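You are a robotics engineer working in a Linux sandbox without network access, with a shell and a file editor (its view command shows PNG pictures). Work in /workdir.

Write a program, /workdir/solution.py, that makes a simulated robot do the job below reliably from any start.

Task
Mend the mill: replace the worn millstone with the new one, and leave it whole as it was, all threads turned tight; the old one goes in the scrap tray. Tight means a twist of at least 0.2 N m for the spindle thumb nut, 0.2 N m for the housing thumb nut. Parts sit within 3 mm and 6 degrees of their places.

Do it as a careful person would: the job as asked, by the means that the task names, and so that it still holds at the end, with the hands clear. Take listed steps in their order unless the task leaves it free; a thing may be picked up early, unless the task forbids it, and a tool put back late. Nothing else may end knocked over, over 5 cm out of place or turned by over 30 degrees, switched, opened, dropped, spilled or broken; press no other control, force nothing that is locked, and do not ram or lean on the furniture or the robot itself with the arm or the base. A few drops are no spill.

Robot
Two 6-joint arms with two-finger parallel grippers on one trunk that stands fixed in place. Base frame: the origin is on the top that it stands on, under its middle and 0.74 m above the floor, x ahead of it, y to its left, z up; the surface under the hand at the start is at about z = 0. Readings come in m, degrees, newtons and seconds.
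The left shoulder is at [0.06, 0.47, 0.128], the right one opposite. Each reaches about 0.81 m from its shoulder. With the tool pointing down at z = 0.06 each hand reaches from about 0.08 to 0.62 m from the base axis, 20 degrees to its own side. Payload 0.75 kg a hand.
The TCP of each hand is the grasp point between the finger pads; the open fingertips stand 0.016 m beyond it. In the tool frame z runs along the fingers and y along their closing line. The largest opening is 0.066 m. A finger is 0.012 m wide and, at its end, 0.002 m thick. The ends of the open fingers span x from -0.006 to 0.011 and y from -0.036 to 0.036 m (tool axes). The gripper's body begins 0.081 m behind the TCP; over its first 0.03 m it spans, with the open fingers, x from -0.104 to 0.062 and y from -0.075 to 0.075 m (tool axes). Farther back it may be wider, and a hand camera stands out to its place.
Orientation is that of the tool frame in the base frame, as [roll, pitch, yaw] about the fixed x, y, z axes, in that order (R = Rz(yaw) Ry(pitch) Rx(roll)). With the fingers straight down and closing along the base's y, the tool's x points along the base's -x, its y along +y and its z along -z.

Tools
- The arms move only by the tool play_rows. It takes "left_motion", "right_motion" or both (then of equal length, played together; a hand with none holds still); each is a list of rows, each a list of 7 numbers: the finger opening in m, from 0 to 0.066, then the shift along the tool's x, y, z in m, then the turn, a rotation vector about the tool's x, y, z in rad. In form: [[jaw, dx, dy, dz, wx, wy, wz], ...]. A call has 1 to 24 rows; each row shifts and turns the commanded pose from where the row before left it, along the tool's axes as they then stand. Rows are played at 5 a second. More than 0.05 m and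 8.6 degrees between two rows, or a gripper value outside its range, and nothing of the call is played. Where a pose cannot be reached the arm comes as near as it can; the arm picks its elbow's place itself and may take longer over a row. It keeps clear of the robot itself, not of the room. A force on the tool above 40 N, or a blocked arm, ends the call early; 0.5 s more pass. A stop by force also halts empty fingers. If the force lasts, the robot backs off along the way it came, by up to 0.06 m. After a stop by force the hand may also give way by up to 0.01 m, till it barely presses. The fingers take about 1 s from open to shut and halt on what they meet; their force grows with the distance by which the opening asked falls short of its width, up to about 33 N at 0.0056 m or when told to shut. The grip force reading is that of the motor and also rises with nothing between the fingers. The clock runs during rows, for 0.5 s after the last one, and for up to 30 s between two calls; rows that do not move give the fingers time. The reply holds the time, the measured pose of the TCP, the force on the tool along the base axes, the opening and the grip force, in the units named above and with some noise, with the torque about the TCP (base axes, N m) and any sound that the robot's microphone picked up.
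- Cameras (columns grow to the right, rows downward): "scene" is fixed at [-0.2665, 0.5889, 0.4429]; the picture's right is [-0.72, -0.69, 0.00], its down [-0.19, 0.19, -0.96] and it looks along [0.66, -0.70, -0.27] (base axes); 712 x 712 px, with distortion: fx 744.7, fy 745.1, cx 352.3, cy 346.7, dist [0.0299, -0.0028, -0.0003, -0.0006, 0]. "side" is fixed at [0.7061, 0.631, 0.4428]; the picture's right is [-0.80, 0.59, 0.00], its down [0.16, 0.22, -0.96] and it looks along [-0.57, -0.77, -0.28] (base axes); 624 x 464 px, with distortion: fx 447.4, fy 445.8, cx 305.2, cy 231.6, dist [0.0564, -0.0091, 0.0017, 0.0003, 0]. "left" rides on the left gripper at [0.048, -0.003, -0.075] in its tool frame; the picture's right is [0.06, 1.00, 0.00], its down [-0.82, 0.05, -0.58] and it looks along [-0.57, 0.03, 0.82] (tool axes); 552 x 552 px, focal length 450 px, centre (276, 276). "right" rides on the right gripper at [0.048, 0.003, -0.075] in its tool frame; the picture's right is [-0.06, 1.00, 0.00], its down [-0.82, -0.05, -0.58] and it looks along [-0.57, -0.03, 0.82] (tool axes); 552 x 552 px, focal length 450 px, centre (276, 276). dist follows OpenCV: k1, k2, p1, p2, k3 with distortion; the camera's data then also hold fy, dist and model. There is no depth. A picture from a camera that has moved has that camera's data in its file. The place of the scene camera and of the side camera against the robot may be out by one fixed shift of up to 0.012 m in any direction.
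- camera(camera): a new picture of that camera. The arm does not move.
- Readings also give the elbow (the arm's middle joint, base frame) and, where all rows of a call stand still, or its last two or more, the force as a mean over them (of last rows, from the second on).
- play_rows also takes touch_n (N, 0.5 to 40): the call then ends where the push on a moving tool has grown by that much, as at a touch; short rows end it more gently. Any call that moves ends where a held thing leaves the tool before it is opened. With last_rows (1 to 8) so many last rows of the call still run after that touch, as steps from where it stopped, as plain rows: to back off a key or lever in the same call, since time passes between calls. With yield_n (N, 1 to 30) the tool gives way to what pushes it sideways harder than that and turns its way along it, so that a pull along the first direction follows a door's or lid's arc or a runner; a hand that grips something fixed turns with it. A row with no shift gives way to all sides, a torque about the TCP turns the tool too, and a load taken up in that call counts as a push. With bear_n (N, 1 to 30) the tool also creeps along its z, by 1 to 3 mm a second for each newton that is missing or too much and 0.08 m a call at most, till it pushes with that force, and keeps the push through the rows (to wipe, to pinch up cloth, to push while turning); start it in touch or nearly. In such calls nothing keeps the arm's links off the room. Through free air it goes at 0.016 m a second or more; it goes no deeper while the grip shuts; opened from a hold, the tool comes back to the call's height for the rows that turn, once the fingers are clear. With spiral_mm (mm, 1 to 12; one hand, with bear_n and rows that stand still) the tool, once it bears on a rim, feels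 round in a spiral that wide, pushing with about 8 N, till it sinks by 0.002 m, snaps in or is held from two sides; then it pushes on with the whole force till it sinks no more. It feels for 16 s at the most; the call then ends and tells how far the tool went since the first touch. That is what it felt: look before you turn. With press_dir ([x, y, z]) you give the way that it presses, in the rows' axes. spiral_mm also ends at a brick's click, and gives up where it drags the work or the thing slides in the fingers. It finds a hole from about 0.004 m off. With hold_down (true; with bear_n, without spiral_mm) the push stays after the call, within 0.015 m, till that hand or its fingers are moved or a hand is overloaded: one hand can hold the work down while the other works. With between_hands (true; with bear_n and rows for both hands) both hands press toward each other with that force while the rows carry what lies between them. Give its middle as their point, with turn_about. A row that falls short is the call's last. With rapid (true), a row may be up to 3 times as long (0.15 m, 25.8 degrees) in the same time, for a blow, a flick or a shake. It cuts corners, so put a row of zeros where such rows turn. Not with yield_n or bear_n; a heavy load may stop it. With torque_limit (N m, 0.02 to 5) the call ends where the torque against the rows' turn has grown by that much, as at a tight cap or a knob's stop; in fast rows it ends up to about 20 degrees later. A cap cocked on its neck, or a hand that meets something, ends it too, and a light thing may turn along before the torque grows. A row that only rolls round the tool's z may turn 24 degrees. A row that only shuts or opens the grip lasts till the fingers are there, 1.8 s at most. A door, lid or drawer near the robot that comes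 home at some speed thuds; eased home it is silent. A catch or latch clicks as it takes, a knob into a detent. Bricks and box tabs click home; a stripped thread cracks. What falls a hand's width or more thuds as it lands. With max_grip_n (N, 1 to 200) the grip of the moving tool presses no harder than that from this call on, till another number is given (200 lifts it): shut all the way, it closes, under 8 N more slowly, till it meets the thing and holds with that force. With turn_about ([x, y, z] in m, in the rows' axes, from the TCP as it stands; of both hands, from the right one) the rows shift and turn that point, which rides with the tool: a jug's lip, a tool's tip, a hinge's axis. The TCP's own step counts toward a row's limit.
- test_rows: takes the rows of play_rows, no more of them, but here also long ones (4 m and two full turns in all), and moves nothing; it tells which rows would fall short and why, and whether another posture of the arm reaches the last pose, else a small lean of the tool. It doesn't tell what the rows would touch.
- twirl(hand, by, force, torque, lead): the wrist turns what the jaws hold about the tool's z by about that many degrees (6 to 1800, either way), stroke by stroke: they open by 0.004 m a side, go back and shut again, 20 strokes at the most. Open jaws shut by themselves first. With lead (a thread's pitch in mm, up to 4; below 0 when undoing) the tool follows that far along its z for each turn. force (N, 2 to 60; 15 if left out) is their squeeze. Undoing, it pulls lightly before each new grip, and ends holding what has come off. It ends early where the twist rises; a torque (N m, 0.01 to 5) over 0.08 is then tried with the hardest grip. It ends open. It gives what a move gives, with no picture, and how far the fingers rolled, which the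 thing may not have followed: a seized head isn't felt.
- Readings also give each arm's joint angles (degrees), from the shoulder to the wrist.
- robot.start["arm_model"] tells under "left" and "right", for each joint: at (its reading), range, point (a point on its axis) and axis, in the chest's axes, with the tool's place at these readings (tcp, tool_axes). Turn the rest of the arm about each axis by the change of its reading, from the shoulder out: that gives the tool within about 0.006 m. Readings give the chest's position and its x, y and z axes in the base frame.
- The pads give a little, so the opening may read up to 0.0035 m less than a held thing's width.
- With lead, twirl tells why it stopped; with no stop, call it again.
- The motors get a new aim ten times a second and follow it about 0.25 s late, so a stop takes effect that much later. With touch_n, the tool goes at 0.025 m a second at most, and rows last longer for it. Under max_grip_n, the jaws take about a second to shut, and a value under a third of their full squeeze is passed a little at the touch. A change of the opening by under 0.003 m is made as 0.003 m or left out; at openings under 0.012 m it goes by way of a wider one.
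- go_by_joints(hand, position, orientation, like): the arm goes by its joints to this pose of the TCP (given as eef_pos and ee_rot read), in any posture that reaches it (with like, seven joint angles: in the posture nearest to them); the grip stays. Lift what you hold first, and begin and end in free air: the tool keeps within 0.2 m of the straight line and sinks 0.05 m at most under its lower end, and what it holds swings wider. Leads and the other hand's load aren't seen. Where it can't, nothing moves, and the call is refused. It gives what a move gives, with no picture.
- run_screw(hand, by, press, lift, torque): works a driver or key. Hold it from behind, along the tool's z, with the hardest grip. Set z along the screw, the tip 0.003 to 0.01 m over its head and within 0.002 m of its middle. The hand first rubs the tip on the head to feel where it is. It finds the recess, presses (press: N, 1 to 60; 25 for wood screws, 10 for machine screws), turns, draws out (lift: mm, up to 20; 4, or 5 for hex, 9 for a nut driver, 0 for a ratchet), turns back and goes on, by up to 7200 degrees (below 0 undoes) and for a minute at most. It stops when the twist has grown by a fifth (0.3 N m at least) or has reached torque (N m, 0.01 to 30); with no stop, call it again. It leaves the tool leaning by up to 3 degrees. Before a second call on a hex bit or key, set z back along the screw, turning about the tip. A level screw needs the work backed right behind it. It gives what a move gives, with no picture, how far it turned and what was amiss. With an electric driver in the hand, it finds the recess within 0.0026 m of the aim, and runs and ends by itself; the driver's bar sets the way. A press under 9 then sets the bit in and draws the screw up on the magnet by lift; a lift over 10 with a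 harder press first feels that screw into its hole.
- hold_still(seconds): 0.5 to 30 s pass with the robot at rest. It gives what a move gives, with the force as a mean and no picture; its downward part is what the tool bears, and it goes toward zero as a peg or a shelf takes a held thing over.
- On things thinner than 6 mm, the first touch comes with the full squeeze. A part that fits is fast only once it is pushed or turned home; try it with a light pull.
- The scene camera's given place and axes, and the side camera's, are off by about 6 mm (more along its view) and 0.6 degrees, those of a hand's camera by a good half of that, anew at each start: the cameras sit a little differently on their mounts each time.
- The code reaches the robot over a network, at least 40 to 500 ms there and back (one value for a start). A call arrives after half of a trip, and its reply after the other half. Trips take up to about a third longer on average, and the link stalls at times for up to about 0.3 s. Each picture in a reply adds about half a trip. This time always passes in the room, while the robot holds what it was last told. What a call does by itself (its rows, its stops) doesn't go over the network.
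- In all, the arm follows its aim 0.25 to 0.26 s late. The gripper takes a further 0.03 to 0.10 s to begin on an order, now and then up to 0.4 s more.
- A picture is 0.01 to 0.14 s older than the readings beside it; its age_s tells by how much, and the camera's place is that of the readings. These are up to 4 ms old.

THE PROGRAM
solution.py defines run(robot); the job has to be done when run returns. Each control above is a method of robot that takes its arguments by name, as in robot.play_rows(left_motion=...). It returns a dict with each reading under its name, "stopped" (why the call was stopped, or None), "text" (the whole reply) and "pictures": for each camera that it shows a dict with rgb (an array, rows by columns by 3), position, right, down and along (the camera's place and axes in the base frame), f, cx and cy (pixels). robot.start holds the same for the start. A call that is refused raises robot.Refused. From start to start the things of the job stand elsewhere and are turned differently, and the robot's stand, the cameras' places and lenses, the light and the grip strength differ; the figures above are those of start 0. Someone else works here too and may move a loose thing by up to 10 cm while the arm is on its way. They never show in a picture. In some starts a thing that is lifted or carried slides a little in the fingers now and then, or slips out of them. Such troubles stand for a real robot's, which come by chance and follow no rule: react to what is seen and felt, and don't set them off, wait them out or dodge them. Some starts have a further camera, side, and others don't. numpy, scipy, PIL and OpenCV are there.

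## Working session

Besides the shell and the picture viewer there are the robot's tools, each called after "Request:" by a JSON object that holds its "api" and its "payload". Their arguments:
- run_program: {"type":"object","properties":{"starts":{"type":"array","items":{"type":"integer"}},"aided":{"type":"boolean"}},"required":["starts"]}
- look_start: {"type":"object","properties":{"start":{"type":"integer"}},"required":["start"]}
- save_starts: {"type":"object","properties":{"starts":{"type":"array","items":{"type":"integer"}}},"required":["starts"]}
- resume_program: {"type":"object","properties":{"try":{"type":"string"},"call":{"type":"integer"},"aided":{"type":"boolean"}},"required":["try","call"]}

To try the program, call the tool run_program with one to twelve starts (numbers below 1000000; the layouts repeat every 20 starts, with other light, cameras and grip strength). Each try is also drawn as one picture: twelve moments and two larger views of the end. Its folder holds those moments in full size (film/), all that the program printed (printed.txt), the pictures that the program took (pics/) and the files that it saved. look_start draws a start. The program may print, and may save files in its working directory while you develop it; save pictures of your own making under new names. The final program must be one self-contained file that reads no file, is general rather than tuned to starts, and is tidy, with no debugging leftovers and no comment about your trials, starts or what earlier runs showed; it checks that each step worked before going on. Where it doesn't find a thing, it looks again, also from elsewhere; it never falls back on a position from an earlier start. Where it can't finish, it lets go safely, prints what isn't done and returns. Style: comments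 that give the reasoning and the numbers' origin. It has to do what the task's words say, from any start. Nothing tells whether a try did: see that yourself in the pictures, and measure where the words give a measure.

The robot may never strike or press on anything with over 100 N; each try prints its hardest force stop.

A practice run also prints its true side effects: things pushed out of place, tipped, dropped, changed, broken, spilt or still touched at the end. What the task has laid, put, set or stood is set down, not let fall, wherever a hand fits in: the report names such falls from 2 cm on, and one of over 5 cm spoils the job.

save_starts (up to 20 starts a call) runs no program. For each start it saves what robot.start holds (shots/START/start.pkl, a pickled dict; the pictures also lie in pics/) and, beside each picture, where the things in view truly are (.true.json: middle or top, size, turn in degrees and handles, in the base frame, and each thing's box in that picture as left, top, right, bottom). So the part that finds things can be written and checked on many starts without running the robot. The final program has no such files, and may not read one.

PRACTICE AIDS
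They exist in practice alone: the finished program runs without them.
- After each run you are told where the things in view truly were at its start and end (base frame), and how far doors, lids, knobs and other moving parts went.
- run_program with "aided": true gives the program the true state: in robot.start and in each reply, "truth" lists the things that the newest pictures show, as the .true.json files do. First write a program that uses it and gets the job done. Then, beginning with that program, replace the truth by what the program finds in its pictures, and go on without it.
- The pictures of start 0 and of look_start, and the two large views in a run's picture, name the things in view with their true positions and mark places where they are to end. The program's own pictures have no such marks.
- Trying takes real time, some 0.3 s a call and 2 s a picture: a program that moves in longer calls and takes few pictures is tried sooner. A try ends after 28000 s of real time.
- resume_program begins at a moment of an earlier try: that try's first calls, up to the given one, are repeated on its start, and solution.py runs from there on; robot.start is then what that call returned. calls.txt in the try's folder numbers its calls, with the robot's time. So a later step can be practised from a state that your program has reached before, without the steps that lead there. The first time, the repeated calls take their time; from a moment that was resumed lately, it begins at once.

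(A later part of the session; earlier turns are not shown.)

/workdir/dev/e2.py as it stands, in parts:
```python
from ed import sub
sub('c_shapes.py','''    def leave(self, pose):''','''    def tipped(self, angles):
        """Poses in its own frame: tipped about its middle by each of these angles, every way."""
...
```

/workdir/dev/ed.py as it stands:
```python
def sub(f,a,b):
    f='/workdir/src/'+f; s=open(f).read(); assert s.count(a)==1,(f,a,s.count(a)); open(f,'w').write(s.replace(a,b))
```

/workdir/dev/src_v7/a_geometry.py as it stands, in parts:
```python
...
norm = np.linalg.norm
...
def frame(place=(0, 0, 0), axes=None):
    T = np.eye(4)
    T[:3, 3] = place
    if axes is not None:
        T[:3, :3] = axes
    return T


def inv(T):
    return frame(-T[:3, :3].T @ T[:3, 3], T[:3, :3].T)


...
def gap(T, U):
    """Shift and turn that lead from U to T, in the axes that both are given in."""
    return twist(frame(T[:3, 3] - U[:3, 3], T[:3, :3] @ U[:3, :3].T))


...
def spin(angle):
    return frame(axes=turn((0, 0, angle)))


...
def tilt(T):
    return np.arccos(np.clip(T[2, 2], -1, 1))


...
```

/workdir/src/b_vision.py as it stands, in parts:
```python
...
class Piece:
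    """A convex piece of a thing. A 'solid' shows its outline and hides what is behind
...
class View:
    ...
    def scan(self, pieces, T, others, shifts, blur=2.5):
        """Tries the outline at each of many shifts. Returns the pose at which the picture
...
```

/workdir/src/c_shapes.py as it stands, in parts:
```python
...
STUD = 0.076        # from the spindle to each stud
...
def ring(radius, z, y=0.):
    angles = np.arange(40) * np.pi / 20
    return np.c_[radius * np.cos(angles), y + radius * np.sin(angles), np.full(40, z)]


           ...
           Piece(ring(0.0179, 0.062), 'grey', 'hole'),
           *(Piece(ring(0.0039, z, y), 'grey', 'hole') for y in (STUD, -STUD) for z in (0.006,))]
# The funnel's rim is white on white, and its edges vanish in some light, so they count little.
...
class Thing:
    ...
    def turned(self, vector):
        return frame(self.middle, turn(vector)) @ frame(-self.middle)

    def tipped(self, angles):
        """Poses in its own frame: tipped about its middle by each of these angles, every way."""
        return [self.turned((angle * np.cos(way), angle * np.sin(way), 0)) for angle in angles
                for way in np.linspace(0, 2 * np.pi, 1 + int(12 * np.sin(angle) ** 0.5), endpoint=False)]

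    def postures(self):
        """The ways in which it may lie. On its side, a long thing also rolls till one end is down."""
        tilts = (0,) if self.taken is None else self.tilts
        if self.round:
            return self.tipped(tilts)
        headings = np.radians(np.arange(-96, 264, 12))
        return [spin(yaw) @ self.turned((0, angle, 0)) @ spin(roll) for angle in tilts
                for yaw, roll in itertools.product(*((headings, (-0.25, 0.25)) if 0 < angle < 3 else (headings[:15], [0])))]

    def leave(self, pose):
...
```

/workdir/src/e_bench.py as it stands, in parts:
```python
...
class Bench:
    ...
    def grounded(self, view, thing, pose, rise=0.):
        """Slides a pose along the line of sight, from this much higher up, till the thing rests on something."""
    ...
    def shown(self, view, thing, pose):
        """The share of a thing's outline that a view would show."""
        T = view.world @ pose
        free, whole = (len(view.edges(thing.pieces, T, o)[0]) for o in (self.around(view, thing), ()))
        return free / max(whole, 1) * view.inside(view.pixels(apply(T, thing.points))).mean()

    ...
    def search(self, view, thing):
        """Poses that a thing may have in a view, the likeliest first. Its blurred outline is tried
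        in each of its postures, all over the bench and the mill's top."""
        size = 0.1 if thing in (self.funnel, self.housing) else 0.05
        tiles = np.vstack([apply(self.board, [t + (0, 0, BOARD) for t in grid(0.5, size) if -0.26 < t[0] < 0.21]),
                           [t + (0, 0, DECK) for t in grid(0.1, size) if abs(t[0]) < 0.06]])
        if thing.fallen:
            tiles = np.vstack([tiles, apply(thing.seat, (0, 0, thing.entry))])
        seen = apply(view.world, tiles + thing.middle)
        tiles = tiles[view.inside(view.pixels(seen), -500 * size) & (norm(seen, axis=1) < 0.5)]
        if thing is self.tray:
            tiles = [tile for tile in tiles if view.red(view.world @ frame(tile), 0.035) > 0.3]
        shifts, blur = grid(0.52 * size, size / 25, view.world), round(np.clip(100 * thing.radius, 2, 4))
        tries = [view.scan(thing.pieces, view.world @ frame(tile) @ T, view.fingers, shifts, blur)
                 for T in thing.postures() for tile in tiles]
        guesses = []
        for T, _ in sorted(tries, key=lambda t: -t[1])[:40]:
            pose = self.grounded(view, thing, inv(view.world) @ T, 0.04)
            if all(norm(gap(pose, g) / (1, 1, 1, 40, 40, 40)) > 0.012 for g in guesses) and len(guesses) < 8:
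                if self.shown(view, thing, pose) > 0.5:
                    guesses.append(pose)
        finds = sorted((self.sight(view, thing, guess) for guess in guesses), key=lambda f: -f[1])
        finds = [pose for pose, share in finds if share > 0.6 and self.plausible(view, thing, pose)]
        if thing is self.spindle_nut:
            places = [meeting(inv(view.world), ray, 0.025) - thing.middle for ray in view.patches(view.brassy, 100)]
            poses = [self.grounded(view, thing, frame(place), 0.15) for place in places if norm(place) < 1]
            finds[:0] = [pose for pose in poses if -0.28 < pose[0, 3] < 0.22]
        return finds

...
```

```bash
cd /workdir && cat src/f_job.py
```

```text
# ---------------------------------------------------------------- handling

LEANS = (0, 0.15, 0.3, 0.45, 0.6)   # rad; leaning out adds reach
STEEPEST = (-0.72, 0.87)            # leans at which the gripper's body or camera hangs as low as its tips
TURNS = np.radians([0, 25, -25, 50, -50, 75, -75, 100, -100])   # rolls of the wrist, the least first
STROKE = 165    # degrees to either side; the wrist's range ends at 175
AJAR = 0.036    # frees a nut by 5 mm a side and still lets the fingers turn beside the housing
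NEEDED = 0.2    # N m, from the task
TIGHT = 0.33    # N m: a good margin over that, and short of where the pads slip on a nut


class Job(Bench):

    # ---- choosing grips and places

    def grip_for(self, thing, yaw, lean=0.):
        """The tool's pose in the frame of a thing that it takes. It leans about the pads' middle."""
        aside = thing.aside * np.array([np.sin(yaw), -np.cos(yaw), 0])
        return backed(downward(aside + (0, 0, thing.up - 0.008), yaw, lean), 0.008)

    def workable(self, arm, thing, tool, spare):
        """True if the hand can come down to this pose and open there. spare is 1 for a plan, which needs
        room for what is yet unknown, and falls to -1 once a thing is held and has to be put somewhere."""
        out = frame(apply(spin(arm.bearing(tool[:3, 3])), (0.005 + 0.005 * spare, 0, 0.04 + thing.entry)))
        way = [tool, backed(tool, 0.025), backed(tool, 0.05), raised(tool, 0.025)]
        return (abs(arm.roll_at(tool)) < 2.2 - 0.1 * spare and all(map(arm.reaches, (tool, way[2], out @ tool)))
                and all(self.clearance(apply(T, hand_points(thing.opening)), thing) > 0.003 * spare for T in way))

    def goal_for(self, arm, thing, held, pose, spare):
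        """The pose, turned if the thing is round, to which an arm can bring a thing that
        it holds so. None if there is none."""
        unrolled = arm.bearing(pose[:3, 3]) - facing(pose @ inv(held))
        for angle in unrolled + TURNS if thing.round else [0]:
            goal = moved(pose, np.array([0, 0, 0, 0, 0, angle]))
            if self.workable(arm, thing, goal @ inv(held), spare):
                return goal
        return None

    def choose_grip(self, thing, goal=None):
        """The arm and grip with which a thing can be taken and brought to goal, or None. The housing
        is best gripped in line with its ears: then a tilt in the fingers moves both holes alike. A tipped
        thing is best gripped with both fingers level, and only to be stood upright somewhere."""
        pose, place, leans = thing.pose, thing.pose[:3, 3], LEANS
        thing.use(thing.holds[-1 if tilt(pose) > 2 else 0])
        ways = [(arm, angle + (arm.bearing(place) - heading(pose) if thing.round else 0))
                for angle in TURNS for arm in self.nearest(place)]
        if tilt(pose) > 0.1:
            if goal is not None:
                return None
            uphill = np.arctan2(pose[2, 1], pose[2, 0])
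            ways = [(arm, uphill + half) for arm in self.nearest(place) for half in (0, np.pi)] + ways
        if goal is None:
            leans += tuple(lean * sign for lean in np.linspace(0.26, np.pi, 12) for sign in (1, -1))
        for lean, (arm, yaw) in itertools.product(leans, ways):
            tool = pose @ self.grip_for(thing, yaw, lean)
            if tool[2, 2] > -0.64 or abs(tool[2, 1]) > 0.3:
                continue    # the hand would lean by over 50 degrees, or sideways by over 17
            tips = apply(tool, np.vstack([f.points[[0, 1, 4, 5]] for f in fingers(thing.opening, 'solid')]))
            ground = np.maximum(self.level(tips, thing), apply(pose, thing.points)[:, 2].min())
            tool = raised(tool, np.clip((ground - tips[:, 2]).max() + 0.004, 0, 0.009))
            if self.workable(arm, thing, tool, 1) and (
                    goal is None or self.goal_for(arm, thing, inv(tool) @ pose, goal, 1) is not None):
                return arm, inv(pose) @ tool
        return None

    def hinders(self, neighbour, thing):
        """True if a thing could be gripped but for its loose neighbour."""
        if not neighbour.lying or norm((neighbour.pose - thing.pose)[:3, 3]) > 0.12 + neighbour.radius:
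            return False
        pose, neighbour.pose = neighbour.pose, None
        choice = self.choose_grip(thing)
        neighbour.pose = pose
        return choice is not None

    def posture(self, thing):
        """How the held thing can be put down: upright, unless the hand would lean too far for that."""
        lean = np.arctan2(-thing.pose[0, 2], -thing.pose[2, 2])
        pose = frame(axes=turn(thing.pose[1, :3] * (lean - np.clip(lean, *STEEPEST))))
        return raised(pose, -apply(pose, thing.points)[:, 2].min())

    def room(self, thing, poses):
        """The free room round a thing at each of these poses, up to 45 mm; 0 where it juts over the board."""
        points = thing.points[::5] @ poses[:, :3, :3].transpose(0, 2, 1) + poses[:, None, :3, 3]
        room = 0.045 * (np.abs(apply(inv(self.board), points)[..., :2] - (0.01, 0)) < (0.145, 0.435)).all((1, 2))
        others = [apply(t.pose if t.lying else t.last, t.points)        # what is lost may still be there
                  for t in self.things if (t.lying or t.pose is None) and t is not thing]
        for outline in [BODY[0].points] + self.blocked + others:
            sides = ConvexHull(outline[:, :2]).equations
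            room = np.minimum(room, (points[..., :2] @ sides[:, :2].T + sides[:, 2]).max(2).min(1))
        return room

    def free_place(self, arm):
        """A place on the board for the held thing, with room for the fingers all round. The housing
        is long, so the round things go far out and leave it the middle."""
        thing = arm.held
        spots = [(x, y, BOARD) for x in np.arange(-0.11, 0.135, 0.01) for y in np.arange(-0.39, 0.395, 0.01)]
        turns = [0] if thing.round else np.radians([0, 45, -45, 90, -90])
        poses = self.board @ [frame(spot) @ spin(angle) for spot in spots for angle in turns] @ self.posture(thing)
        room = self.room(thing, poses)
        # Near its own shoulder the arm is folded too tightly to work well.
        away = norm((poses[:, :3, 3] - arm.shoulder)[:, :2], axis=1)
        merit = 20 * room + (1 if thing.round else -1) * norm(poses[:, :2, 3], axis=1)
        order = [k for k in np.argsort(-merit) if 0.22 < away[k] < 0.48 and room[k] > 0.012]
        for spare, k in itertools.product((0, -1), order[::3]):
            goal = self.goal_for(arm, thing, thing.pose, poses[k], spare)
            if goal is not None:
                return goal
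        raise Trouble(f'there is no room for the {thing.name}')

    # ---- taking and putting

    def descend(self, arm, goal, up=np.array([0, 0, 1])):
        """Goes slowly down to goal, or till it touches. Returns how far short of goal it is then."""
        unsure = arm.go(goal, step=0.003, loaded=True, touch_n=12)
        left = up @ (arm.pose - goal)[:3, 3]
        # The joints' friction can feign a touch. Short steps tell: after a true one it gets no farther.
        while unsure and left > 0.001:
            arm.go(frame(up * max(left - 0.007, 0)) @ goal, step=0.003, loaded=True)
            before, left = left, up @ (arm.pose - goal)[:3, 3]
            unsure = before - left > 0.0025
        return left

    def take(self, thing, goal=None):
        """Gets a thing into a hand that can bring it to goal, and returns that arm. If no grip allows
        that, it is first stood in a free place; failing that, a neighbour is moved, or it is drawn out."""
        spared = [thing, self.tray, self.worn]
        for _ in range(10):
            self.find(thing)
            others = ((t, None) for t in self.things if t not in spared and self.hinders(t, thing))
            for target, place in itertools.chain([(thing, goal), (thing, None)], others):
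                choice = self.choose_grip(target, place)
                if choice:
                    break
            if not choice and not self.draw_out(thing):
                break
            if choice and self.pick(target, *choice):
                if target is thing and place is goal:
                    return thing.holder
                self.park(target.holder)
                spared.append(target)
        raise Trouble(f'no hand can get at the {thing.name}')

    def draw_out(self, thing):
        """Moves a nut that lies in a corner to more open ground, with any grip that fits round it."""
        pads = (*apply(thing.pose, thing.middle)[:2], apply(thing.pose, thing.points)[:, 2].min() + 0.015)
        for lean, angle, arm in itertools.product((0, 0.3, -0.3, 0.6, -0.6, 0.8), TURNS, self.nearest(pads)):
            tool = backed(downward(pads, arm.bearing(pads) + angle, lean), 0.008)
            if thing.rest and self.workable(arm, thing, tool, 1):
                break
        else:
            return False
        moves = np.array([frame(s) for s in grid(0.075, 0.025) if self.workable(arm, thing, frame(s) @ tool, 1)])
        move = moves[self.room(thing, moves @ thing.pose).argmax()]
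        arm.jaw = thing.opening
        self.travel(arm, backed(tool, 0.06))
        arm.go(backed(tool, 0.035), step=0.012)
        self.descend(arm, tool, -tool[:3, 2])
        if 0.012 < arm.grip(0) < 0.028:     # a nut is 15 to 26 mm across; anything else must stay where it is
            arm.go(backed(tool, 0.045), move @ backed(tool, 0.045), step=0.012)
            self.descend(arm, move @ tool)
            thing.pose = move @ thing.pose
        arm.grip(thing.opening)
        self.withdraw(arm)
        thing.leave(None)
        return True

    def pick(self, thing, arm, grip):
        """Takes a thing up with this grip. False if a near look shows that it needs another."""
        planned, seated = thing.pose @ grip, thing.seated
        clear = 0.026 - apply(inv(grip), thing.points)[:, 2].min()      # the fingertips 10 mm short of it
        arm.jaw = min(OPEN, thing.width + 0.03)
        self.travel(arm, backed(planned, clear + 0.03))
        arm.jaw = thing.opening
        for length in (clear, clear - 0.005):
            view = self.look(arm)
            if seated and not view.mill:
                raise Trouble('the mill is not where it was')
            if not seated:
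                pose, share = self.sight(view, thing, thing.pose)
                thing.leave(pose if share > 0.45 else None)
                if thing.pose is None:
                    raise Trouble(f'the {thing.name} is not where it was')
            tool = thing.pose @ grip
            if norm(gap(tool, planned)[3:]) > 0.12 or not self.workable(arm, thing, tool, 0):
                return False
            arm.go(backed(tool, length), step=0.012)
        if self.descend(arm, tool, -tool[:3, 2]) > 0.006 or norm((arm.pose - tool)[:3, 3]) > 0.009:
            raise Trouble(f'the fingers met something at the {thing.name}')
        before = arm.pose
        if abs(arm.grip(0) - thing.width) > 0.006:
            raise Trouble(f'the fingers did not get hold of the {thing.name}')
        self.hold(arm, thing, inv(before) @ thing.pose)
        self.lift(arm, thing.entry if thing.place[2, 3] > DECK / 2 else 0.005)
        self.look(arm)
        return True

    def hold(self, arm, thing, held):
        """Notes a thing as held. Shutting, the fingers have centred it between them."""
        middle = apply(held, (0, 0, thing.up))[1]
        held[1, 3] -= middle - np.sign(middle) * thing.aside
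        thing.pose = thing.taken = held
        thing.holder, arm.held, thing.seated, thing.fallen = arm, thing, False, False

    def lift(self, arm, length):
        """Draws the held thing straight up, off a stud of this length. A first short pull shows whether
        it is free, as a long one would lift the whole mill. At full reach the arm sags by up to 7 mm."""
        start, thing = arm.pose, arm.held
        arm.go(raised(start, 0.009), step=0.004, loaded=True)
        if (arm.pose - start)[2, 3] < 0.001:
            arm.go(start, step=0.004, loaded=True)
            self.let_go(arm)
            if norm((thing.pose - thing.seat)[:3, 3]) < thing.entry:
                thing.pose, thing.seated = thing.seat, True
            raise Trouble(f'the {thing.name} sticks')
        arm.go(raised(start, length + 0.012), step=0.004, loaded=True)

    def let_go(self, arm):
        thing = arm.held
        thing.leave(upright(thing.place) if tilt(thing.place) < 0.3 else thing.place)
        arm.grip(thing.opening)

    def withdraw(self, arm):
        """Backs away from what the open fingers stand round, and unwinds the wrist."""
        arm.go(backed(arm.pose, 0.045), step=0.012)
        if abs(arm.rolled) > 135:
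            arm.roll(0)

    def set_down(self, arm, goal):
        """Stands the held thing at goal, from just above it, and sees that it stays there."""
        thing = arm.held
        arm.go(raised(goal, 0.028) @ inv(thing.pose), step=0.012)
        if self.descend(arm, raised(goal, -0.003) @ inv(thing.pose)) > 0.009:
            self.blocked.append(apply(goal, thing.points))
            arm.go(raised(arm.pose, 0.03), step=0.012)
            raise Trouble(f'the {thing.name} met something on its way down')
        self.let_go(arm)
        thing.pose[2, 3] = goal[2, 3]
        self.withdraw(arm)
        pose, share = self.sight(self.look(arm), thing, thing.pose)
        thing.leave(pose if share > 0.4 else None)
        if thing.pose is None:
            raise Trouble(f'the {thing.name} did not stay where it was put')

    def park(self, arm):
        goal = self.free_place(arm)
        self.travel(arm, raised(goal, 0.045) @ inv(arm.held.pose))
        self.look(arm)
        self.set_down(arm, goal)

    def reachable(self, arm, pose):
        for spare in (0, -1):
            goal = self.goal_for(arm, arm.held, arm.held.pose, pose, spare)
            if goal is not None:
                return goal
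        raise Trouble(f'the {arm.held.name} has to be gripped anew')

    def feel(self, arm):
        """Feels round in a spiral for the way in, from where the held thing bears on an edge."""
        down = -arm.pose[2, :3]
        if not arm.play([np.zeros(6)] * 2, bear_n=3, spiral_mm=12, press_dir=down.tolist()):
            # A spiral that runs out leaves the arm pulling sideways; a stop on touch ends that.
            arm.play([np.r_[0.002 * down, 0, 0, 0]] * 4, touch_n=0.5)
        self.jolt()

    def approach(self, arm, goal):
        """Brings the held thing to a goal over the mill, and sights the mill on the way, from aside if
        need be. The housing hides the mill from right above: from 0.15 m nearer the robot the
        mill shows between the fingers, and from 0.03 m its near edge shows beside the housing."""
        thing = arm.held
        for shift in sorted(grid(0.04, 0.04), key=norm):
            tool = frame(shift - (0 if thing.round else 0.15, 0, 0)) @ goal @ inv(thing.pose)
            if not shift.any() or arm.reaches(tool):
                self.travel(arm, tool)
                if self.look(arm).mill:
                    break
        else:
            raise Trouble('the mill is not where it was')
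        if not thing.round:
            arm.go(frame((-0.03, 0, 0)) @ goal @ inv(thing.pose))
            self.look(arm)
        if norm((thing.place - goal)[:2, 3]) > 0.012:
            arm.go(goal @ inv(thing.pose), step=0.012)

    def insert(self, arm):
        """Brings the held thing onto its stud, or into its rim. The play there is about 1 mm, and
        so is the arm's aim, so it pecks lightly: a map tells where the way in is likely to be, and
        each peck that lands on the edge rules out the spot under it. After four misses it also feels
        round, though not with the funnel, which is held by its rim and tilts under that push."""
        thing = arm.held
        goal = self.reachable(arm, thing.seat)

        def over(height, aside=(0, 0, 0)):
            return frame((*aside[:2], height)) @ goal @ spin(aside[2]) @ inv(thing.pose)

        def off():
            return (thing.place - goal)[:3, 3]

        self.approach(arm, raised(goal, thing.entry + 0.036))
        spots = grid(0.004, 0.0002)[:, :2]
        chance = (1 + (norm(spots, axis=1) / 0.0026) ** 2) ** -3
        catches = np.exp(-(norm(spots[:, None] - spots, axis=2) / 0.0011) ** 4)
        for peck in range(18):
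            aside = (*spots[(catches @ chance).argmax()], 0 if thing.round else 0.008 * (0, 0, 1, -1)[peck % 4])
            if peck % 2 == 0:
                arm.go(over(thing.entry + 0.013, aside), step=0.008)
                self.look(arm)
            for height in (0.008, 0.004):
                arm.go(over(thing.entry + height, aside), step=0.004)
            arm.go(over(thing.entry - 0.0055, aside), step=0.002, loaded=True)
            landed = off()[:2]
            if off()[2] > thing.entry - 0.003 and peck > 2 and peck % 2 and thing is not self.funnel:
                self.feel(arm)
            if off()[2] < thing.entry - 0.003:
                # Slides down the stud, letting it lead sideways.
                if off()[2] > thing.rest:
                    self.descend(arm, over(thing.rest - 0.002, (*off()[:2] / 2, aside[2])))
                self.look(arm)
                askew = max(tilt(thing.place), 0 if thing.round else abs(heading(inv(goal) @ thing.place)))
                if off()[2] < thing.rest + 0.003 and norm(off()[:2]) < 0.006 and askew < np.radians(4):
                    self.let_go(arm)
                    thing.pose, thing.seated = raised(thing.seat, thing.rest), True
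                    return
                arm.go(raised(arm.pose, thing.entry + 0.005 - off()[2]), step=0.004, loaded=True)
            chance *= 1 - 0.9 * np.exp(-(norm(spots - landed, axis=1) / 0.0011) ** 4)
        arm.go(raised(arm.pose, 0.02), step=0.008)
        raise Trouble(f'the {thing.name} found no way in')

    # ---- threads

    def straddle(self, nut):
        """Brings the open fingers of the nearer arm round a nut that is on its stud."""
        arm = self.nearest(nut.seat[:3, 3])[0]
        tool = nut.seat @ self.grip_for(nut, arm.bearing(nut.seat[:3, 3]))
        if norm((arm.pose - tool)[:3, 3]) > 0.012 or tilt(arm.pose) < np.radians(175):
            arm.jaw = AJAR + 0.006
            self.travel(arm, raised(tool, 0.055))
            for height in (0.032, 0.024):
                if not self.look(arm).mill:
                    raise Trouble('the mill is not where it was')
                arm.go(raised(tool, height), step=0.012)
            if self.descend(arm, tool) > 0.006:
                raise Trouble(f'the fingers met something at the {nut.name}')
        return arm

    def wind_back(self, arm, nut, angle, height):
        """Opens, rolls the wrist back to an angle, and centres on the nut if it has strayed."""
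        arm.roll(angle, AJAR)
        tool = raised(nut.seat, height) @ self.grip_for(nut, facing(arm.pose))
        if np.abs(gap(tool, arm.pose) / (0.002, 0.002, 0.003, 0.02, 0.02, 1)).max() > 1:
            arm.go(tool, step=0.01)

    def stroke(self, arm, nut, angle, **options):
        stopped = arm.roll(angle, 0, **options)
        if arm.opening < nut.width - 0.006:
            raise Trouble(f'the fingers lost the {nut.name}')
        return stopped

    def unscrew(self, nut):
        """Undoes a nut with strokes of the wrist, and lifts it off. The threads have six turns,
        so from the seventh stroke on a light pull tries whether it is free."""
        arm = self.straddle(nut)
        nut.tight = False
        for count in range(1, 14):
            self.wind_back(arm, nut, STROKE, min(count / 8, 0.9) * nut.rest)
            self.stroke(arm, nut, -STROKE)
            if count >= 7:
                before = arm.pose
                arm.go(raised(before, 0.005), step=0.005, loaded=True)
                if (arm.pose - before)[2, 3] > 0.002:
                    break
                arm.go(before, step=0.005, loaded=True)
        else:
            raise Trouble(f'the {nut.name} does not come off')
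        self.jolt()
        self.hold(arm, nut, inv(before) @ raised(nut.seat, nut.rest))
        self.lift(arm, nut.entry - nut.rest)
        arm.roll(0)

    def tighten(self, arm, nut):
        """Turns a nut on in steps of 2 degrees and reads the twist at rest, since a stop on torque
        overshoots and then springs back. The wrist's friction, read with open fingers, is taken off."""
        self.wind_back(arm, nut, -30, 0)
        arm.roll(-24)
        friction, best = max(arm.torque(), 0.05), 0.
        arm.grip(0)
        for angle in range(-22, 8, 2):
            self.stroke(arm, nut, angle)
            best = max(best, arm.torque() - friction)
            if best > TIGHT:
                break
        arm.grip(AJAR)
        return best

    def screw(self, nut):
        """Runs a nut down and turns it tight. The last strokes are slow, to meet the seat gently."""
        arm, twists = self.straddle(nut), [0.]
        for count in range(20):
            # A stop on torque counts from the start of its call, so a stroke has to fit into one.
            sweep, step = (STROKE, 23.9) if count < 6 else (88, 8)
            self.wind_back(arm, nut, -sweep, max(0.8 - count / 7, 0) * nut.rest)
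            if count in (0, 10, 13):    # a light push lets the thread take
                arm.grip(0)
                arm.go(raised(arm.pose, -0.002), loaded=True)
            if self.stroke(arm, nut, sweep, step=step, torque_limit=0.2):
                twists.append(self.tighten(arm, nut))
                if twists[-1] > TIGHT or sum(t > 1.1 * NEEDED for t in twists) > 2:
                    break
        self.jolt()
        arm.roll(0, AJAR + 0.006)
        self.withdraw(arm)
        nut.pose = nut.seat
        nut.tight = twists[-1] > 1.1 * NEEDED and self.sits(self.look(arm, nut), nut, nut.seat)

    # ---- the steps

    def take_off(self, thing):
        if thing.seated and thing.rest:
            self.unscrew(thing)
        self.find(thing)
        if thing.place[2, 3] > DECK / 2:
            self.park(thing.holder or self.take(thing))

    def scrap(self, thing):
        def floor():
            return raised(self.tray.pose, TRAY_FLOOR)

        self.find(self.tray)
        self.find(thing)
        # What has fallen into the tray is taken out again; the stone too, if the fingers fit round it.
        for other in self.things:
            if other.lying and other is not self.tray and norm((other.pose - floor())[:2, 3]) < 0.05:
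                if other is not thing:
                    self.park(self.take(other))
                elif not (thing.fallen and self.choose_grip(thing)):
                    return
        arm = self.take(thing, floor())
        self.travel(arm, raised(self.reachable(arm, floor()), 0.06) @ inv(thing.pose))
        pose, share = self.sight(self.look(arm), self.tray, self.tray.pose)
        if share < 0.3:
            self.tray.leave(None)
            raise Trouble('the scrap tray is not where it was')
        if share > 0.7:     # the stone hides much of it, so only a good fit beats the earlier one
            self.tray.pose = pose
        self.set_down(arm, self.reachable(arm, floor()))

    def put_on(self, thing):
        if thing.seated:        # an earlier attempt left it amiss
            self.take_off(thing)
        arm = self.take(thing, thing.seat)
        self.insert(arm)
        if thing.rest:
            self.screw(thing)
            if not thing.tight:
                raise Trouble(f'the {thing.name} did not go down tight')
        else:
            self.withdraw(arm)
            if not self.sits(self.look(arm, thing), thing, thing.seat):
                raise Trouble(f'the {thing.name} does not sit right')

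    def free_hands(self):
        """Frees the hands: the empty ones first, so that they cannot drag anything along."""
        for arm in sorted(self.arms, key=lambda arm: arm.held is not None):
            if arm.held:
                self.park(arm)
            elif self.clearance(apply(arm.pose, hand_points(arm.opening))) < 0.015:
                arm.grip(max(arm.jaw, min(OPEN, arm.opening + 0.012)))
                self.withdraw(arm)

    def attempt(self, step, *things):
        """Does a step. After any trouble it takes stock anew, and goes on from where things stand."""
        for count in range(8):
            try:
                if count and things:
                    self.free_hands()
                    self.survey()
                step(*things)
                return True
            except (Trouble, self.robot.Refused) as trouble:
                print(f'Trouble: {trouble}.')
        return False

    def stand_back(self):
        self.free_hands()
        for arm in self.arms:
            self.retire(arm)

    def steps(self):
        covers = [self.funnel, *self.nuts, self.housing, self.spindle_nut]
        return ([('find the mill', self.survey)]
                + [(f'take off the {thing.name}', self.take_off, thing) for thing in covers]
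                + [('put the worn stone in the scrap tray', self.scrap, self.worn)]
                + [(f'put on the {thing.name}', self.put_on, thing) for thing in [self.new] + covers[::-1]])


def run(robot):
    job = Job(robot)
    steps = job.steps()
    while steps and job.attempt(*steps[0][1:]):
        steps.pop(0)
    if not job.attempt(job.stand_back):
        steps.append(('take the hands clear',))
    print('Not done: ' + '; '.join(step[0] for step in steps) if steps else 'The mill is mended.')
```

```bash
cd /workdir && cat dev/t51.py dev/t52.py dev/x8.py dev/drops.py dev/sum.sh; cat dev/mk19.py; ls runs | tail -30
```

```text
"search over the collected set. usage: t51.py set filter per-case"
from data import *
import collections
R=pickle.load(open(sys.argv[1],'rb')); D=collections.defaultdict(list)
for r in R:
    if any(all(w in f'{r[0]} {r[2]} t{r[3][2]}' for w in f.split('+')) for f in sys.argv[2].split(',')) and r[4]>0.8 and r[5]<0.42: D[r[0],r[2],r[3][2]].append(r)
def one(k):
    rs=D[k][:int(sys.argv[3])]; c=rs[0][3]; out=[]; t0=time.time()
    for n,B,v,T in shots(k[0],[r[1] for r in rs]):
        t=[t for t in B.things if t.name==k[1]][0]; t.fallen=True; F=B.search(v,t)
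        ok=[norm(apply(P,t.middle)-c[0])<0.02 and (t.rest>0 or min(abs(np.degrees(tilt(P))-c[2]),abs(180-np.degrees(tilt(P))-c[2]) if 'stone' in t.name else 99)<14) for P in F]
        out.append(f'{n}:'+(''.join('+' if o else 'x' for o in ok[:3]) or '-'))
    return f'{k[0][-3:]} {k[1]} {k[2]} {np.round(c[0],2)} {(time.time()-t0)/len(rs):.0f}s '+' '.join(out)
if __name__=='__main__':
    with multiprocessing.Pool(2) as P:
        for r in P.imap(one,list(D)): print(r,flush=True)
"debug search. usage: t52.py run:name:call ..."
from data import *
def one(arg):
    run,name,n=arg.split(':'); out=[]
    for n,B,v,T in shots('019_start'+run if len(run)==3 else run,[int(n)]):
        t=[t for t in B.things if t.name.startswith(name)][0]; t.fallen=True; c,yaw,tl=T[TN[t.name]][0]; out.append(f'== {arg} true {c} tilt {tl} yaw {np.degrees(yaw):.0f}')
        S=Bench.sight; d=lambda P:f'{np.round((apply(P,t.middle)-c)*1e3)} t{np.degrees(tilt(P)):.0f} h{np.degrees(heading(P)):.0f}'
        def sight(B,view,thing,guess,reach=0.012):
            r=S(B,view,thing,guess,reach); sc=view.scan(t.pieces,view.world@guess,view.fingers,grid(0.004,0.002,view.world),4)[1]
            out.append(f'  {d(guess)} sc {sc:.2f} -> {d(r[0])} {r[1]:.2f} {B.plausible(view,t,r[0])}'); return r
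        Bench.sight=sight; B.search(v,t); Bench.sight=S
        oth=B.around(v,t); st=[]
        for way in np.radians(np.arange(0,360,15)):
            for own in ([0] if t.round else np.radians(np.arange(0,180,12))):
                P=frame(c-t.middle)@spin(way)@t.turned((0,np.radians(tl),0))@spin(own)
                st.append(v.scan(t.pieces,v.world@P,oth,grid(0.008,0.002,v.world),4))
        st.sort(key=lambda s:-s[1]); f=max((v.fit(t.pieces,s[0],spread(0.005,8),oth,reaches=(24,18,12,8,4,3)) for s in st[:6]),key=lambda f:f[2]); P=inv(v.world)@f[0]
        sc=v.scan(t.pieces,f[0],v.fingers,grid(0.004,0.002,v.world),4)[1]
        out.append(f'  BEST {d(P)} share {f[2]:.2f} sc {sc:.2f} steady {B.steady(t,P)} plaus {B.plausible(v,t,P)} shown {B.shown(v,t,P):.2f} ear z {P[2,1]:.2f} grounded {d(B.grounded(v,t,P))}')
        return '\n'.join(out),draw(v,[(t.pieces,f[0],oth)],1)
if __name__=='__main__':
    R=pmap(one,sys.argv[1:])
    for r in R: print(r[0])
    mont([r[1] for r in R],'/workdir/dev/m.png',3,0.8)
# practice faults: each part is let fall once, on its way off the mill; only the taking apart is run
RNG=np.random.default_rng()
VICTIMS={'funnel','left housing nut','right housing nut','housing','spindle nut','worn stone'}
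VICTIMS-={RNG.choice(['left housing nut','right housing nut'])}
_travel=Bench.travel; _play=Arm.play; ARMED=[None]
def travel(B,arm,goal,alone=True):
    t=arm.held
    if t is not None and t.name in VICTIMS: VICTIMS.discard(t.name); ARMED[0]=(arm,arm.pose[:3,3],max(0,RNG.uniform(-0.015,0.085)))
    return _travel(B,arm,goal,alone)
Bench.travel=travel
def play(a,rows,**o):
    if ARMED[0] and ARMED[0][0] is a and a.held:
        _,p0,d=ARMED[0]; T=a.pose
        for k,r in enumerate(rows):
            if norm((T[:3,3]-p0)[:2])>=d:
                ARMED[0]=None; t=a.held
                jaws=[0.]*k+[min(OPEN,t.width+0.01)]*3; motion=[[j]+[float(x) for x in r] for j,r in zip(jaws,rows)]
                for i in range(0,len(motion),24): a.note(a.robot.play_rows(**{a.hand+'_motion':motion[i:i+24]}))
                a.drag,a.aim=np.zeros(6),a.q-a.droop(a.q); a.jaw=jaws[-1]
                say('DROP',t.name,round(d*1e3),np.round((T@t.pose)[:3,3]*1e3)); e=t.slipped(); _play(a,[np.zeros(6)]*5); raise e
            T=T@nudge(np.array(r))
    return _play(a,rows,**o)
Arm.play=play
def upright_again(B,t):
    B.take_off(t)
    for _ in range(4):
        if tilt(t.pose)<0.1: return
        say('TIPPED',t.name); B.park(B.take(t))
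_steps=Job_steps
def Job_steps(B): return [(s[0],B.upright_again if s[1]==B.take_off else s[1],*s[2:]) for s in _steps(B)[:7]]
Job.upright_again=upright_again; Job.steps=Job_steps
class GiveUp(Exception): pass
_spot=Bench.spot; SPOTS=[0]
def spot(B,v,t):
    SPOTS[0]+=1
    if SPOTS[0]>22: raise GiveUp()
    return _spot(B,v,t)
Bench.spot=spot
_survey=Bench.survey; SURVEYS=[0]
def survey(B):
    SURVEYS[0]+=1
    if SURVEYS[0]>4: raise GiveUp()
    return _survey(B)
Bench.survey=survey
_att=Job.attempt
def attempt(B,step,*things):
    SPOTS[0]=SURVEYS[0]=0
    try: return _att(B,step,*things)
    except GiveUp:
        print('GAVE UP',[t.name for t in things]); B.free_hands()
        if not things: return False
        t=things[0]; B.overlook(B.arms[0],(0,0,DECK)); c=[x[0] for x in tr(TN[t.name]) or [] if x[0][2]>0.095]
        if len(c)>sum(n.seated for n in B.nuts)*(t in B.nuts): return False
        if t.pose is None: t.leave(frame((0.5,0.9,0))); t.fallen=False
        return True
Job.attempt=attempt
hook(Job,'draw_out',lambda B,_,r,t: say('DRAW',t.name,r,np.round(t.last[:3,3]*1e3)))
import sys,glob,re
for d in sorted(glob.glob('/workdir/runs/'+sys.argv[1]+'*')):
    L=open(d+'/log.txt').read().split('\n'); print('==',d[-12:])
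    for i,l in enumerate(L):
        if ' DROP ' in l:
            name=re.search(r'DROP (\D+) ',l)[1]; j=next((k for k in range(i,len(L)) if ' STEP ' in L[k]),len(L)-2); seg=L[i:j]
            tr=[re.search(r'\[\(\[.*',x)[0] for x in seg if ('search '+name in x or 'sight '+name in x or 'sits '+name in x) and '[([' in x]
            print('  ',l.split(' ')[0][1:]+'-'+L[j].split(' ')[0][1:],l.split('DROP ')[1],'->',tr[0] if tr else '', 'HOME'*any('(0.6,) True' in x for x in seg),'TIPPED'*sum('TIPPED' in x for x in seg),'GAVEUP'*any('GAVE' in x for x in seg),'troubles',sum('Trouble' in x for x in seg)-1,'searches',sum('] search ' in x for x in seg))
#!/bin/bash
# usage: sum.sh 011
for d in /workdir/runs/$1_start*; do echo "== $(basename $d) $(tail -1 $d/log.txt | cut -c1-22)"; grep 'PRINT\|TIGHTEN\|sits\|left the tool\|sound\|hear\|PECKS' $d/log.txt | sed 's/\[(\[.*//; s/ r[0-9]*\]/]/' | cut -c1-${2:-150}; done
"collects the pictures in which a lost thing is in view"
from data import *
def one(run):
    out=[]
    for n,B,v,T in shots(run):
        for t in B.things[:-2]:
            if t.pose is None and TN[t.name] in T:
                cs=[c for c in T[TN[t.name]] if not any(u is not t and TN[u.name]==TN[t.name] and u.pose is not None and norm(apply(u.place,u.middle)-c[0])<0.02 for u in B.things)]
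                if not cs: continue
                c=cs[0]; uv=v.pixels(apply(v.world,c[0])); sh=B.shown(v,t,frame(c[0]-t.middle))
                if sh>0.6: out.append((run,n,t.name,c,round(sh,2),round(norm(apply(v.world,c[0])),2)))
    return out
R=sum(pmap(one,runs(*sys.argv[2:])),[]); pickle.dump(R,open(sys.argv[1],'wb'))
import collections
D=collections.defaultdict(list)
for r in R: D[r[0],r[2],r[3][2]].append(r[1])
for k,v in D.items():
    if 'nut' not in k[1]: print(k,v)
017_start88
017_start89
017_start90
017_start91
017_start92
017_start93
017_start94
017_start95
017_start96
017_start97
018_start120
018_start121
018_start122
018_start123
018_start124
018_start125
018_start126
018_start127
018_start128
018_start129
018_start130
018_start131
019_start132
019_start133
019_start134
019_start135
019_start136
019_start137
019_start138
019_start139
```

```bash
cd /workdir && diff dev/src_v7/e_bench.py src/e_bench.py | head -220
```

```text
5c5
< TILTS = np.array([0, 0.2, 0.45, 1, 1.3, 1.57, 2.15, np.pi])
---
> TILTS = (0, 0.2, 0.45, 1, 1.57, 2.15, np.pi)
16,17c16,18
<         self.funnel = Thing('funnel', FUNNEL, (0, 0, 0.149), 0.004, (0.0485, 0.071), 0.012, topple=1.6)
<         self.nuts = [Thing(name + ' housing nut', NUT, (0, y, 0.105), 0.0263, (0, 0.022), 0.014, 0.006, np.pi)
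---
>         self.funnel = Thing('funnel', FUNNEL, (0, 0, 0.149), [(0.004, 0.0485, 0.071), (0.0504, 0, 0.020)], 0.012,
>                             tilts=(0, 1.1, np.pi))
>         self.nuts = [Thing(name + ' housing nut', NUT, (0, y, 0.105), [(0.0263, 0, 0.022)], 0.014, 0.006)
19,22c20,22
<         self.housing = Thing('housing', HOUSING, (0, 0, DECK), 0.0504, (0, 0.058), 0.020, topple=1.6)
<         self.spindle_nut = Thing('spindle nut', SPINDLE_NUT, (0, 0, 0.123), 0.0263, (0, 0.021),
<                                  0.012, 0.0075, np.pi)
<         self.worn, self.new = (Thing(name, pieces, (0, 0, 0.103), 0.056, (0, 0.020), 0.032, topple=0.5)
---
>         self.housing = Thing('housing', HOUSING, (0, 0, DECK), [(0.0504, 0, 0.058)], 0.020, tilts=(0, 1.75))
>         self.spindle_nut = Thing('spindle nut', SPINDLE_NUT, (0, 0, 0.123), [(0.0263, 0, 0.021)], 0.012, 0.0075)
>         self.worn, self.new = (Thing(name, pieces, (0, 0, 0.103), [(0.056, 0, 0.020)], 0.032, tilts=(0, 0.9, 1.57))
87,88c87
<             thing.leave(None)
<             raise Trouble(f'the {thing.name} is not in the fingers')
---
>             raise thing.slipped()
97,98c96,98
<         if without:
<             others += [(p, prior @ without.pose) for p in without.pieces]
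---
>         # What may or may not sit in its place counts only as hiding what is behind it.
>         others += [(p, prior @ t.seat) for t in self.things
>                    if t is without or (t.fallen and t.pose is None) for p in t.pieces]
150c150
<         loose = (0.003, 4) if thing.hold[0] else (0.0012, 1.5)
---
>         loose = (0.003, 4) if thing.aside else (0.0012, 1.5)
165a166,173
>     def sits(self, view, thing, seat, least=0.4):
>         """True if a view shows at least this share of a thing's outline at its seat. Half of the
>         housing's outline is round, and would fit even with its ears beside the studs."""
>         T, _, share, _ = view.fit(thing.pieces, view.world @ seat, spread((0.001, 0.001, 0.004), 2),
>                                   self.around(view, thing))
>         T = inv(view.world) @ T
>         return share > (least if thing.round else 0.68) and norm((T - seat)[:3, 3]) < 0.003 and tilt(T) < np.radians(5)
> 
168,169c176,177
<     def grounded(self, view, thing, pose):
<         """Slides a pose along the line of sight till the thing rests on what is under it."""
---
>     def grounded(self, view, thing, pose, rise=0.):
>         """Slides a pose along the line of sight, from this much higher up, till the thing rests on something."""
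173c181,185
<         return frame(ray / ray[2] * (np.median(self.level(low[::4], thing)) - low[:, 2].min())) @ pose
---
>         for height in np.arange(rise, -0.001, -0.005):
>             ground = np.quantile(self.level(low[::4] + ray / ray[2] * height, thing), 0.7, method='nearest') - low[:, 2].min()
>             if abs(ground - height) < 0.004:
>                 break
>         return frame(ray / ray[2] * ground) @ pose
177,178d188
<         if tilt(pose) > thing.topple + 0.25:
<             return False
202,205c212,217
<         if share < 0.8 and thing.topple:
<             erect = frame(apply(guess, thing.middle) - thing.middle) @ spin(heading(guess))
<             starts = [view.scan(thing.pieces, view.world @ self.grounded(view, thing, erect @ T), others, shifts)
<                       for T in thing.tipped(TILTS[TILTS <= thing.topple])]
---
>         if share < 0.8 and thing is not self.tray:
>             if thing.rest:      # a nut's blurred outline is much the same however it lies
>                 poses = frame(apply(guess, thing.middle) - thing.middle) @ thing.tipped(TILTS)
>             else:
>                 poses = guess @ thing.tipped(TILTS[:3])
>             starts = [view.scan(thing.pieces, view.world @ self.grounded(view, thing, T), others, shifts) for T in poses]
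219c231
<         """A find has to be mostly in view, and must neither hover nor lie within something else."""
---
>         """A find has to be mostly in view and of its colour, and must neither hover nor lie within something."""
226c238,241
<         return self.clearance(core, thing) > -0.002 and self.clearance(points, thing) < 0.008
---
>         uv = view.pixels(apply(view.world, 0.7 * points + 0.3 * core))
>         if thing is self.spindle_nut and view.sample(uv[None], view.brassy).mean() < 0.03:
>             return False
>         return (self.distances(core, thing) < -0.002).mean() < 0.3 and self.clearance(points, thing) < 0.008
229,234c244,252
<         """Poses that a thing may have in a view, the likeliest first. Its upright outline is tried all
<         over the bench and the mill's top; blurred, that fits a tipped thing too, except for the funnel."""
<         tiles = np.vstack([apply(self.board, [t + (0, 0, BOARD) for t in grid(0.5, 0.05) if -0.26 < t[0] < 0.21]),
<                            [(x, y, DECK) for x in (-0.025, 0.025) for y in (-0.075, -0.025, 0.025, 0.075)]])
<         seen = apply(view.world, tiles)
<         tiles = tiles[view.inside(view.pixels(seen), -20) & (norm(seen, axis=1) < 0.5)]
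---
>         """Poses that a thing may have in a view, the likeliest first. Its blurred outline is tried
>         in each of its postures, all over the bench and the mill's top."""
>         size = 0.1 if thing in (self.funnel, self.housing) else 0.05
>         tiles = np.vstack([apply(self.board, [t + (0, 0, BOARD) for t in grid(0.5, size) if -0.26 < t[0] < 0.21]),
>                            [t + (0, 0, DECK) for t in grid(0.1, size) if abs(t[0]) < 0.06]])
>         if thing.fallen:
>             tiles = np.vstack([tiles, apply(thing.seat, (0, 0, thing.entry))])
>         seen = apply(view.world, tiles + thing.middle)
>         tiles = tiles[view.inside(view.pixels(seen), -500 * size) & (norm(seen, axis=1) < 0.5)]
237,239c255
<         turns = thing.tipped([0, 1.1] if thing is self.funnel else [0]) if thing.round else [
<             spin(heading(thing.last) + angle) for angle in np.radians(np.arange(-90, 90, 12))]
<         shifts, blur = grid(0.026, 0.002, view.world), round(np.clip(100 * thing.radius, 2, 4))
---
>         shifts, blur = grid(0.52 * size, size / 25, view.world), round(np.clip(100 * thing.radius, 2, 4))
241c257
<                  for tile in tiles for T in turns]
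---
>                  for T in thing.postures() for tile in tiles]
244,245c260,261
<             pose = self.grounded(view, thing, inv(view.world) @ T)
<             if all(norm(gap(pose, g) / (1, 1, 1, 1, 1, 20)) > 0.012 for g in guesses) and len(guesses) < 8:
---
>             pose = self.grounded(view, thing, inv(view.world) @ T, 0.04)
>             if all(norm(gap(pose, g) / (1, 1, 1, 40, 40, 40)) > 0.012 for g in guesses) and len(guesses) < 8:
251,254c267,269
<             # Unless it mirrors a lamp, brass is far yellower than wood: 1.1 against 0.5 at most.
<             places = [meeting(inv(view.world), ray, 0.025) - thing.middle
<                       for ray in view.patches(view.shades[..., 2] > 0.7, 100)]
<             finds[:0] = [self.grounded(view, thing, frame(place)) for place in places if -0.28 < place[0] < 0.22]
---
>             places = [meeting(inv(view.world), ray, 0.025) - thing.middle for ray in view.patches(view.brassy, 100)]
>             poses = [self.grounded(view, thing, frame(place), 0.15) for place in places if norm(place) < 1]
>             finds[:0] = [pose for pose in poses if -0.28 < pose[0, 3] < 0.22]
256a272,277
>     def peer(self, thing, pose):
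>         """A near view of where a thing may be."""
>         place = apply(pose, thing.middle)
>         arm = self.nearest(place)[0]
>         return self.overlook(arm, place, 0.35 * arm.side, min(pose[2, 3] + 0.106 + thing.radius, 0.28))
> 
260,262c281
<             place = apply(guess, thing.middle)
<             arm = self.nearest(place)[0]
<             near = self.overlook(arm, place, 0.35 * arm.side, 0.12 + thing.radius)
---
>             near = self.peer(thing, guess)
320a340,344
>         for thing in self.things:
>             if thing.fallen and thing.pose is None:     # it may have dropped straight onto its stud or rim
>                 seat = raised(thing.seat, thing.rest)
>                 if self.sits(self.peer(thing, seat), thing, seat, 0.6):
>                     thing.pose, thing.seated = seat, True
```

```bash
cd /workdir/dev && cat ed.py data.py && python3 - <<'E'
from ed import sub
sub('c_shapes.py',"""           *(Piece(ring(0.0039, z, y), 'grey', 'hole') for y in (STUD, -STUD) for z in (0.006,))]""",
"""           *(Piece(ring(0.0039, 0.006, y), 'grey', 'hole') for y in (STUD, -STUD))]""")
sub('c_shapes.py','''    def postures(self):
        """The ways in which it may lie. On its side, a long thing also rolls till one end is down."""
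        tilts = (0,) if self.taken is None else self.tilts
        if self.round:
            return self.tipped(tilts)
        headings = np.radians(np.arange(-96, 264, 12))
        return [spin(yaw) @ self.turned((0, angle, 0)) @ spin(roll) for angle in tilts
                for yaw, roll in itertools.product(*((headings, (-0.25, 0.25)) if 0 < angle < 3 else (headings[:15], [0])))]
''','''    def postures(self, angle):
        """The ways in which it may lie at this tilt. On its side, a long thing also rolls till one end is down."""
        if self.round:
            return self.tipped([angle])
        headings = np.radians(np.arange(-96, 264 if angle else 84, 12))
        return [spin(yaw) @ self.turned((0, angle, 0)) @ spin(roll)
                for yaw in headings for roll in ((-0.25, 0.25) if angle else (0,))]
''')
sub('e_bench.py','''        tries = [view.scan(thing.pieces, view.world @ frame(tile) @ T, view.fingers, shifts, blur)
                 for T in thing.postures() for tile in tiles]
        guesses = []
        for T, _ in sorted(tries, key=lambda t: -t[1])[:40]:
            pose = self.grounded(view, thing, inv(view.world) @ T, 0.04)
            if all(norm(gap(pose, g) / (1, 1, 1, 40, 40, 40)) > 0.012 for g in guesses) and len(guesses) < 8:
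                if self.shown(view, thing, pose) > 0.5:
                    guesses.append(pose)
''','''        guesses = []
        for angle in thing.tilts[:1 if thing.taken is None else None]:
            tries = [view.scan(thing.pieces, view.world @ frame(tile) @ T, view.fingers, shifts, blur)
                     for T in thing.postures(angle) for tile in tiles]
            most = len(guesses) + (4 if angle else 8)
            for T, _ in sorted(tries, key=lambda t: -t[1])[:40]:
                pose = self.grounded(view, thing, inv(view.world) @ T, 0.04)
                if all(norm(gap(pose, g) / (1, 1, 1, 25, 25, 25)) > 0.012 for g in guesses) and len(guesses) < most:
                    if self.shown(view, thing, pose) > 0.5:
                        guesses.append(pose)
''')
E
export OMP_NUM_THREADS=1; time python3 t51.py set19.pkl "funnel, housing t,worn" 5
```

```text
def sub(f,a,b):
    f='/workdir/src/'+f; s=open(f).read(); assert s.count(a)==1,(f,a,s.count(a)); open(f,'w').write(s.replace(a,b))
"Recorded pictures with the program's state and the truth."
from lib import *
import harness,multiprocessing,time
cv2.setNumThreads(1)
harness.G.update(globals())
TN={'funnel':'mill funnel','left housing nut':'housing thumb nut','right housing nut':'housing thumb nut','housing':'stone housing','spindle nut':'spindle thumb nut','worn stone':'worn millstone','new stone':'new millstone','scrap tray':'scrap tray'}
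def find(run): return glob.glob('/workdir/runs/'+run+'*')[0]
def runs(*pre): return sorted(os.path.basename(d) for x in pre for d in glob.glob('/workdir/runs/'+x+'*'))
class Fake: start=None
def bench(st,start):
    "The recorded state in the present classes."
    O=harness.loads(st); Fake.start=start
    ff=Arm.find_fingers; Arm.find_fingers=lambda *a:0; B=Job(Fake); Arm.find_fingers=ff
    B.board=O.board
    for t,o in zip(B.things,O.things):
        t.pose,t.seated,t.taken,t.last=o.pose,o.seated,o.taken,o.last; t.holder=B.arms[O.arms.index(o.holder)] if o.holder else None
    for a,o in zip(B.arms,O.arms):
        a.__dict__.update(o.__dict__); a.held=B.things[O.things.index(o.held)] if o.held else None
    return B
def shots(run,want=None):
    "yields n,B,view,truth (name -> list of (centre in the mill's frame, yaw, tilt, box))"
    pic=None; M=None
    with open(find(run)+'/log.pkl','rb') as f:
        while True:
            try: n,tag,o=pickle.load(f)
            except EOFError: return
            if tag=='start':
                start=o; y=[t['centre'][1] for t in o.get('truth',[]) if 'funnel' in t['name'] and 'centre' in t]; M=np.array([0.315,y[0] if y else 0,0])
                if len(o['pictures'])<3: start=pickle.load(open('/workdir/shots/0/start.pkl','rb'))
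            if tag=='camera': pic=(n,o[0]['camera'],o[1])
            if tag=='bench' and pic:
                n,h,r=pic; pic=None
                if want and n not in want: continue
                B=bench(o,start); a=B.arms[h=='right']; v=View(r['pictures'][h]); v.arm=a; v.fingers=[(p,inv(a.camera)) for p in fingers(a.opening)]; v.world=inv(a.pose@a.camera); v.mill=True; T={}
                for t in r.get('truth',[]):
                    if 'centre' in t: T.setdefault(t['name'],[]).append((np.array(t['centre'])-M,np.radians(t.get('yaw',0)+90),t.get('tilt',0)))
                yield n,B,v,T
def true_pose(t,T):
    c=T.get(TN[t.name],[])
    if not c: return None
    ref=(t.pose if t.pose is not None else t.last)[:3,3]
    p,yaw,tl=min(c,key=lambda x:norm(x[0]-ref))
    return frame(p-(0,0,t.height/2))@spin(yaw) if tl<3 else None
def pmap(f,xs):
    with multiprocessing.Pool(2) as P: return list(P.imap(f,xs))
132 funnel 168 [0.19 0.19 0.04] 15s 48:+ 62:+ 66:+ 68:+ 70:+
132 housing 0 [0.02 0.09 0.13] 20s 194:+ 204:+ 214:+ 220:+ 230:+
133 funnel 57 [-0.17 -0.22  0.03] 14s 67:-
133 housing 97 [-0.21 -0.04  0.04] 18s 224:- 236:- 250:-
133 worn stone 52 [ 0.   -0.02  0.13] 14s 369:x+x 372:- 374:- 377:xxx 380:-
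134 funnel 170 [0.19 0.24 0.04] 14s 48:+ 60:+ 64:+ 66:+ 68:+
134 housing 3 [0.   0.02 0.15] 19s 232:+ 235:- 238:+ 240:+ 242:+
134 worn stone 25 [ 0.02 -0.07  0.12] 13s 375:+x 378:++ 381:+ 394:++x 402:++
135 funnel 180 [-0.03 -0.22  0.05] 15s 54:+ 56:+ 58:+ 60:+ 64:+
135 housing 98 [-0.18 -0.12  0.04] 17s 239:- 251:- 255:-
135 worn stone 0 [ 0.01 -0.05  0.11] 13s 354:+ 357:+ 359:++x 365:++
136 funnel 180 [-0.05 -0.31  0.05] 13s 65:+ 83:+
136 housing 17 [-0.02 -0.11  0.13] 20s 260:- 264:+ 266:- 270:- 274:-
137 funnel 180 [ 0.14 -0.05  0.05] 15s 44:+ 70:+ 80:+ 90:++
137 housing 110 [0.17 0.2  0.05] 15s 261:- 289:- 295:-
137 worn stone 90 [-0.03 -0.04  0.13] 12s 372:++x 375:++x 378:++x 385:++x 388:++
138 funnel 23 [ 0.   -0.01  0.19] 16s 38:- 41:- 44:- 48:-
138 funnel 180 [-0.23 -0.02  0.04] 13s 86:+ 94:+
Still running in the background as job /tmp/bash_jobs.1000/b025e27d6c88 (pid 4329).
```

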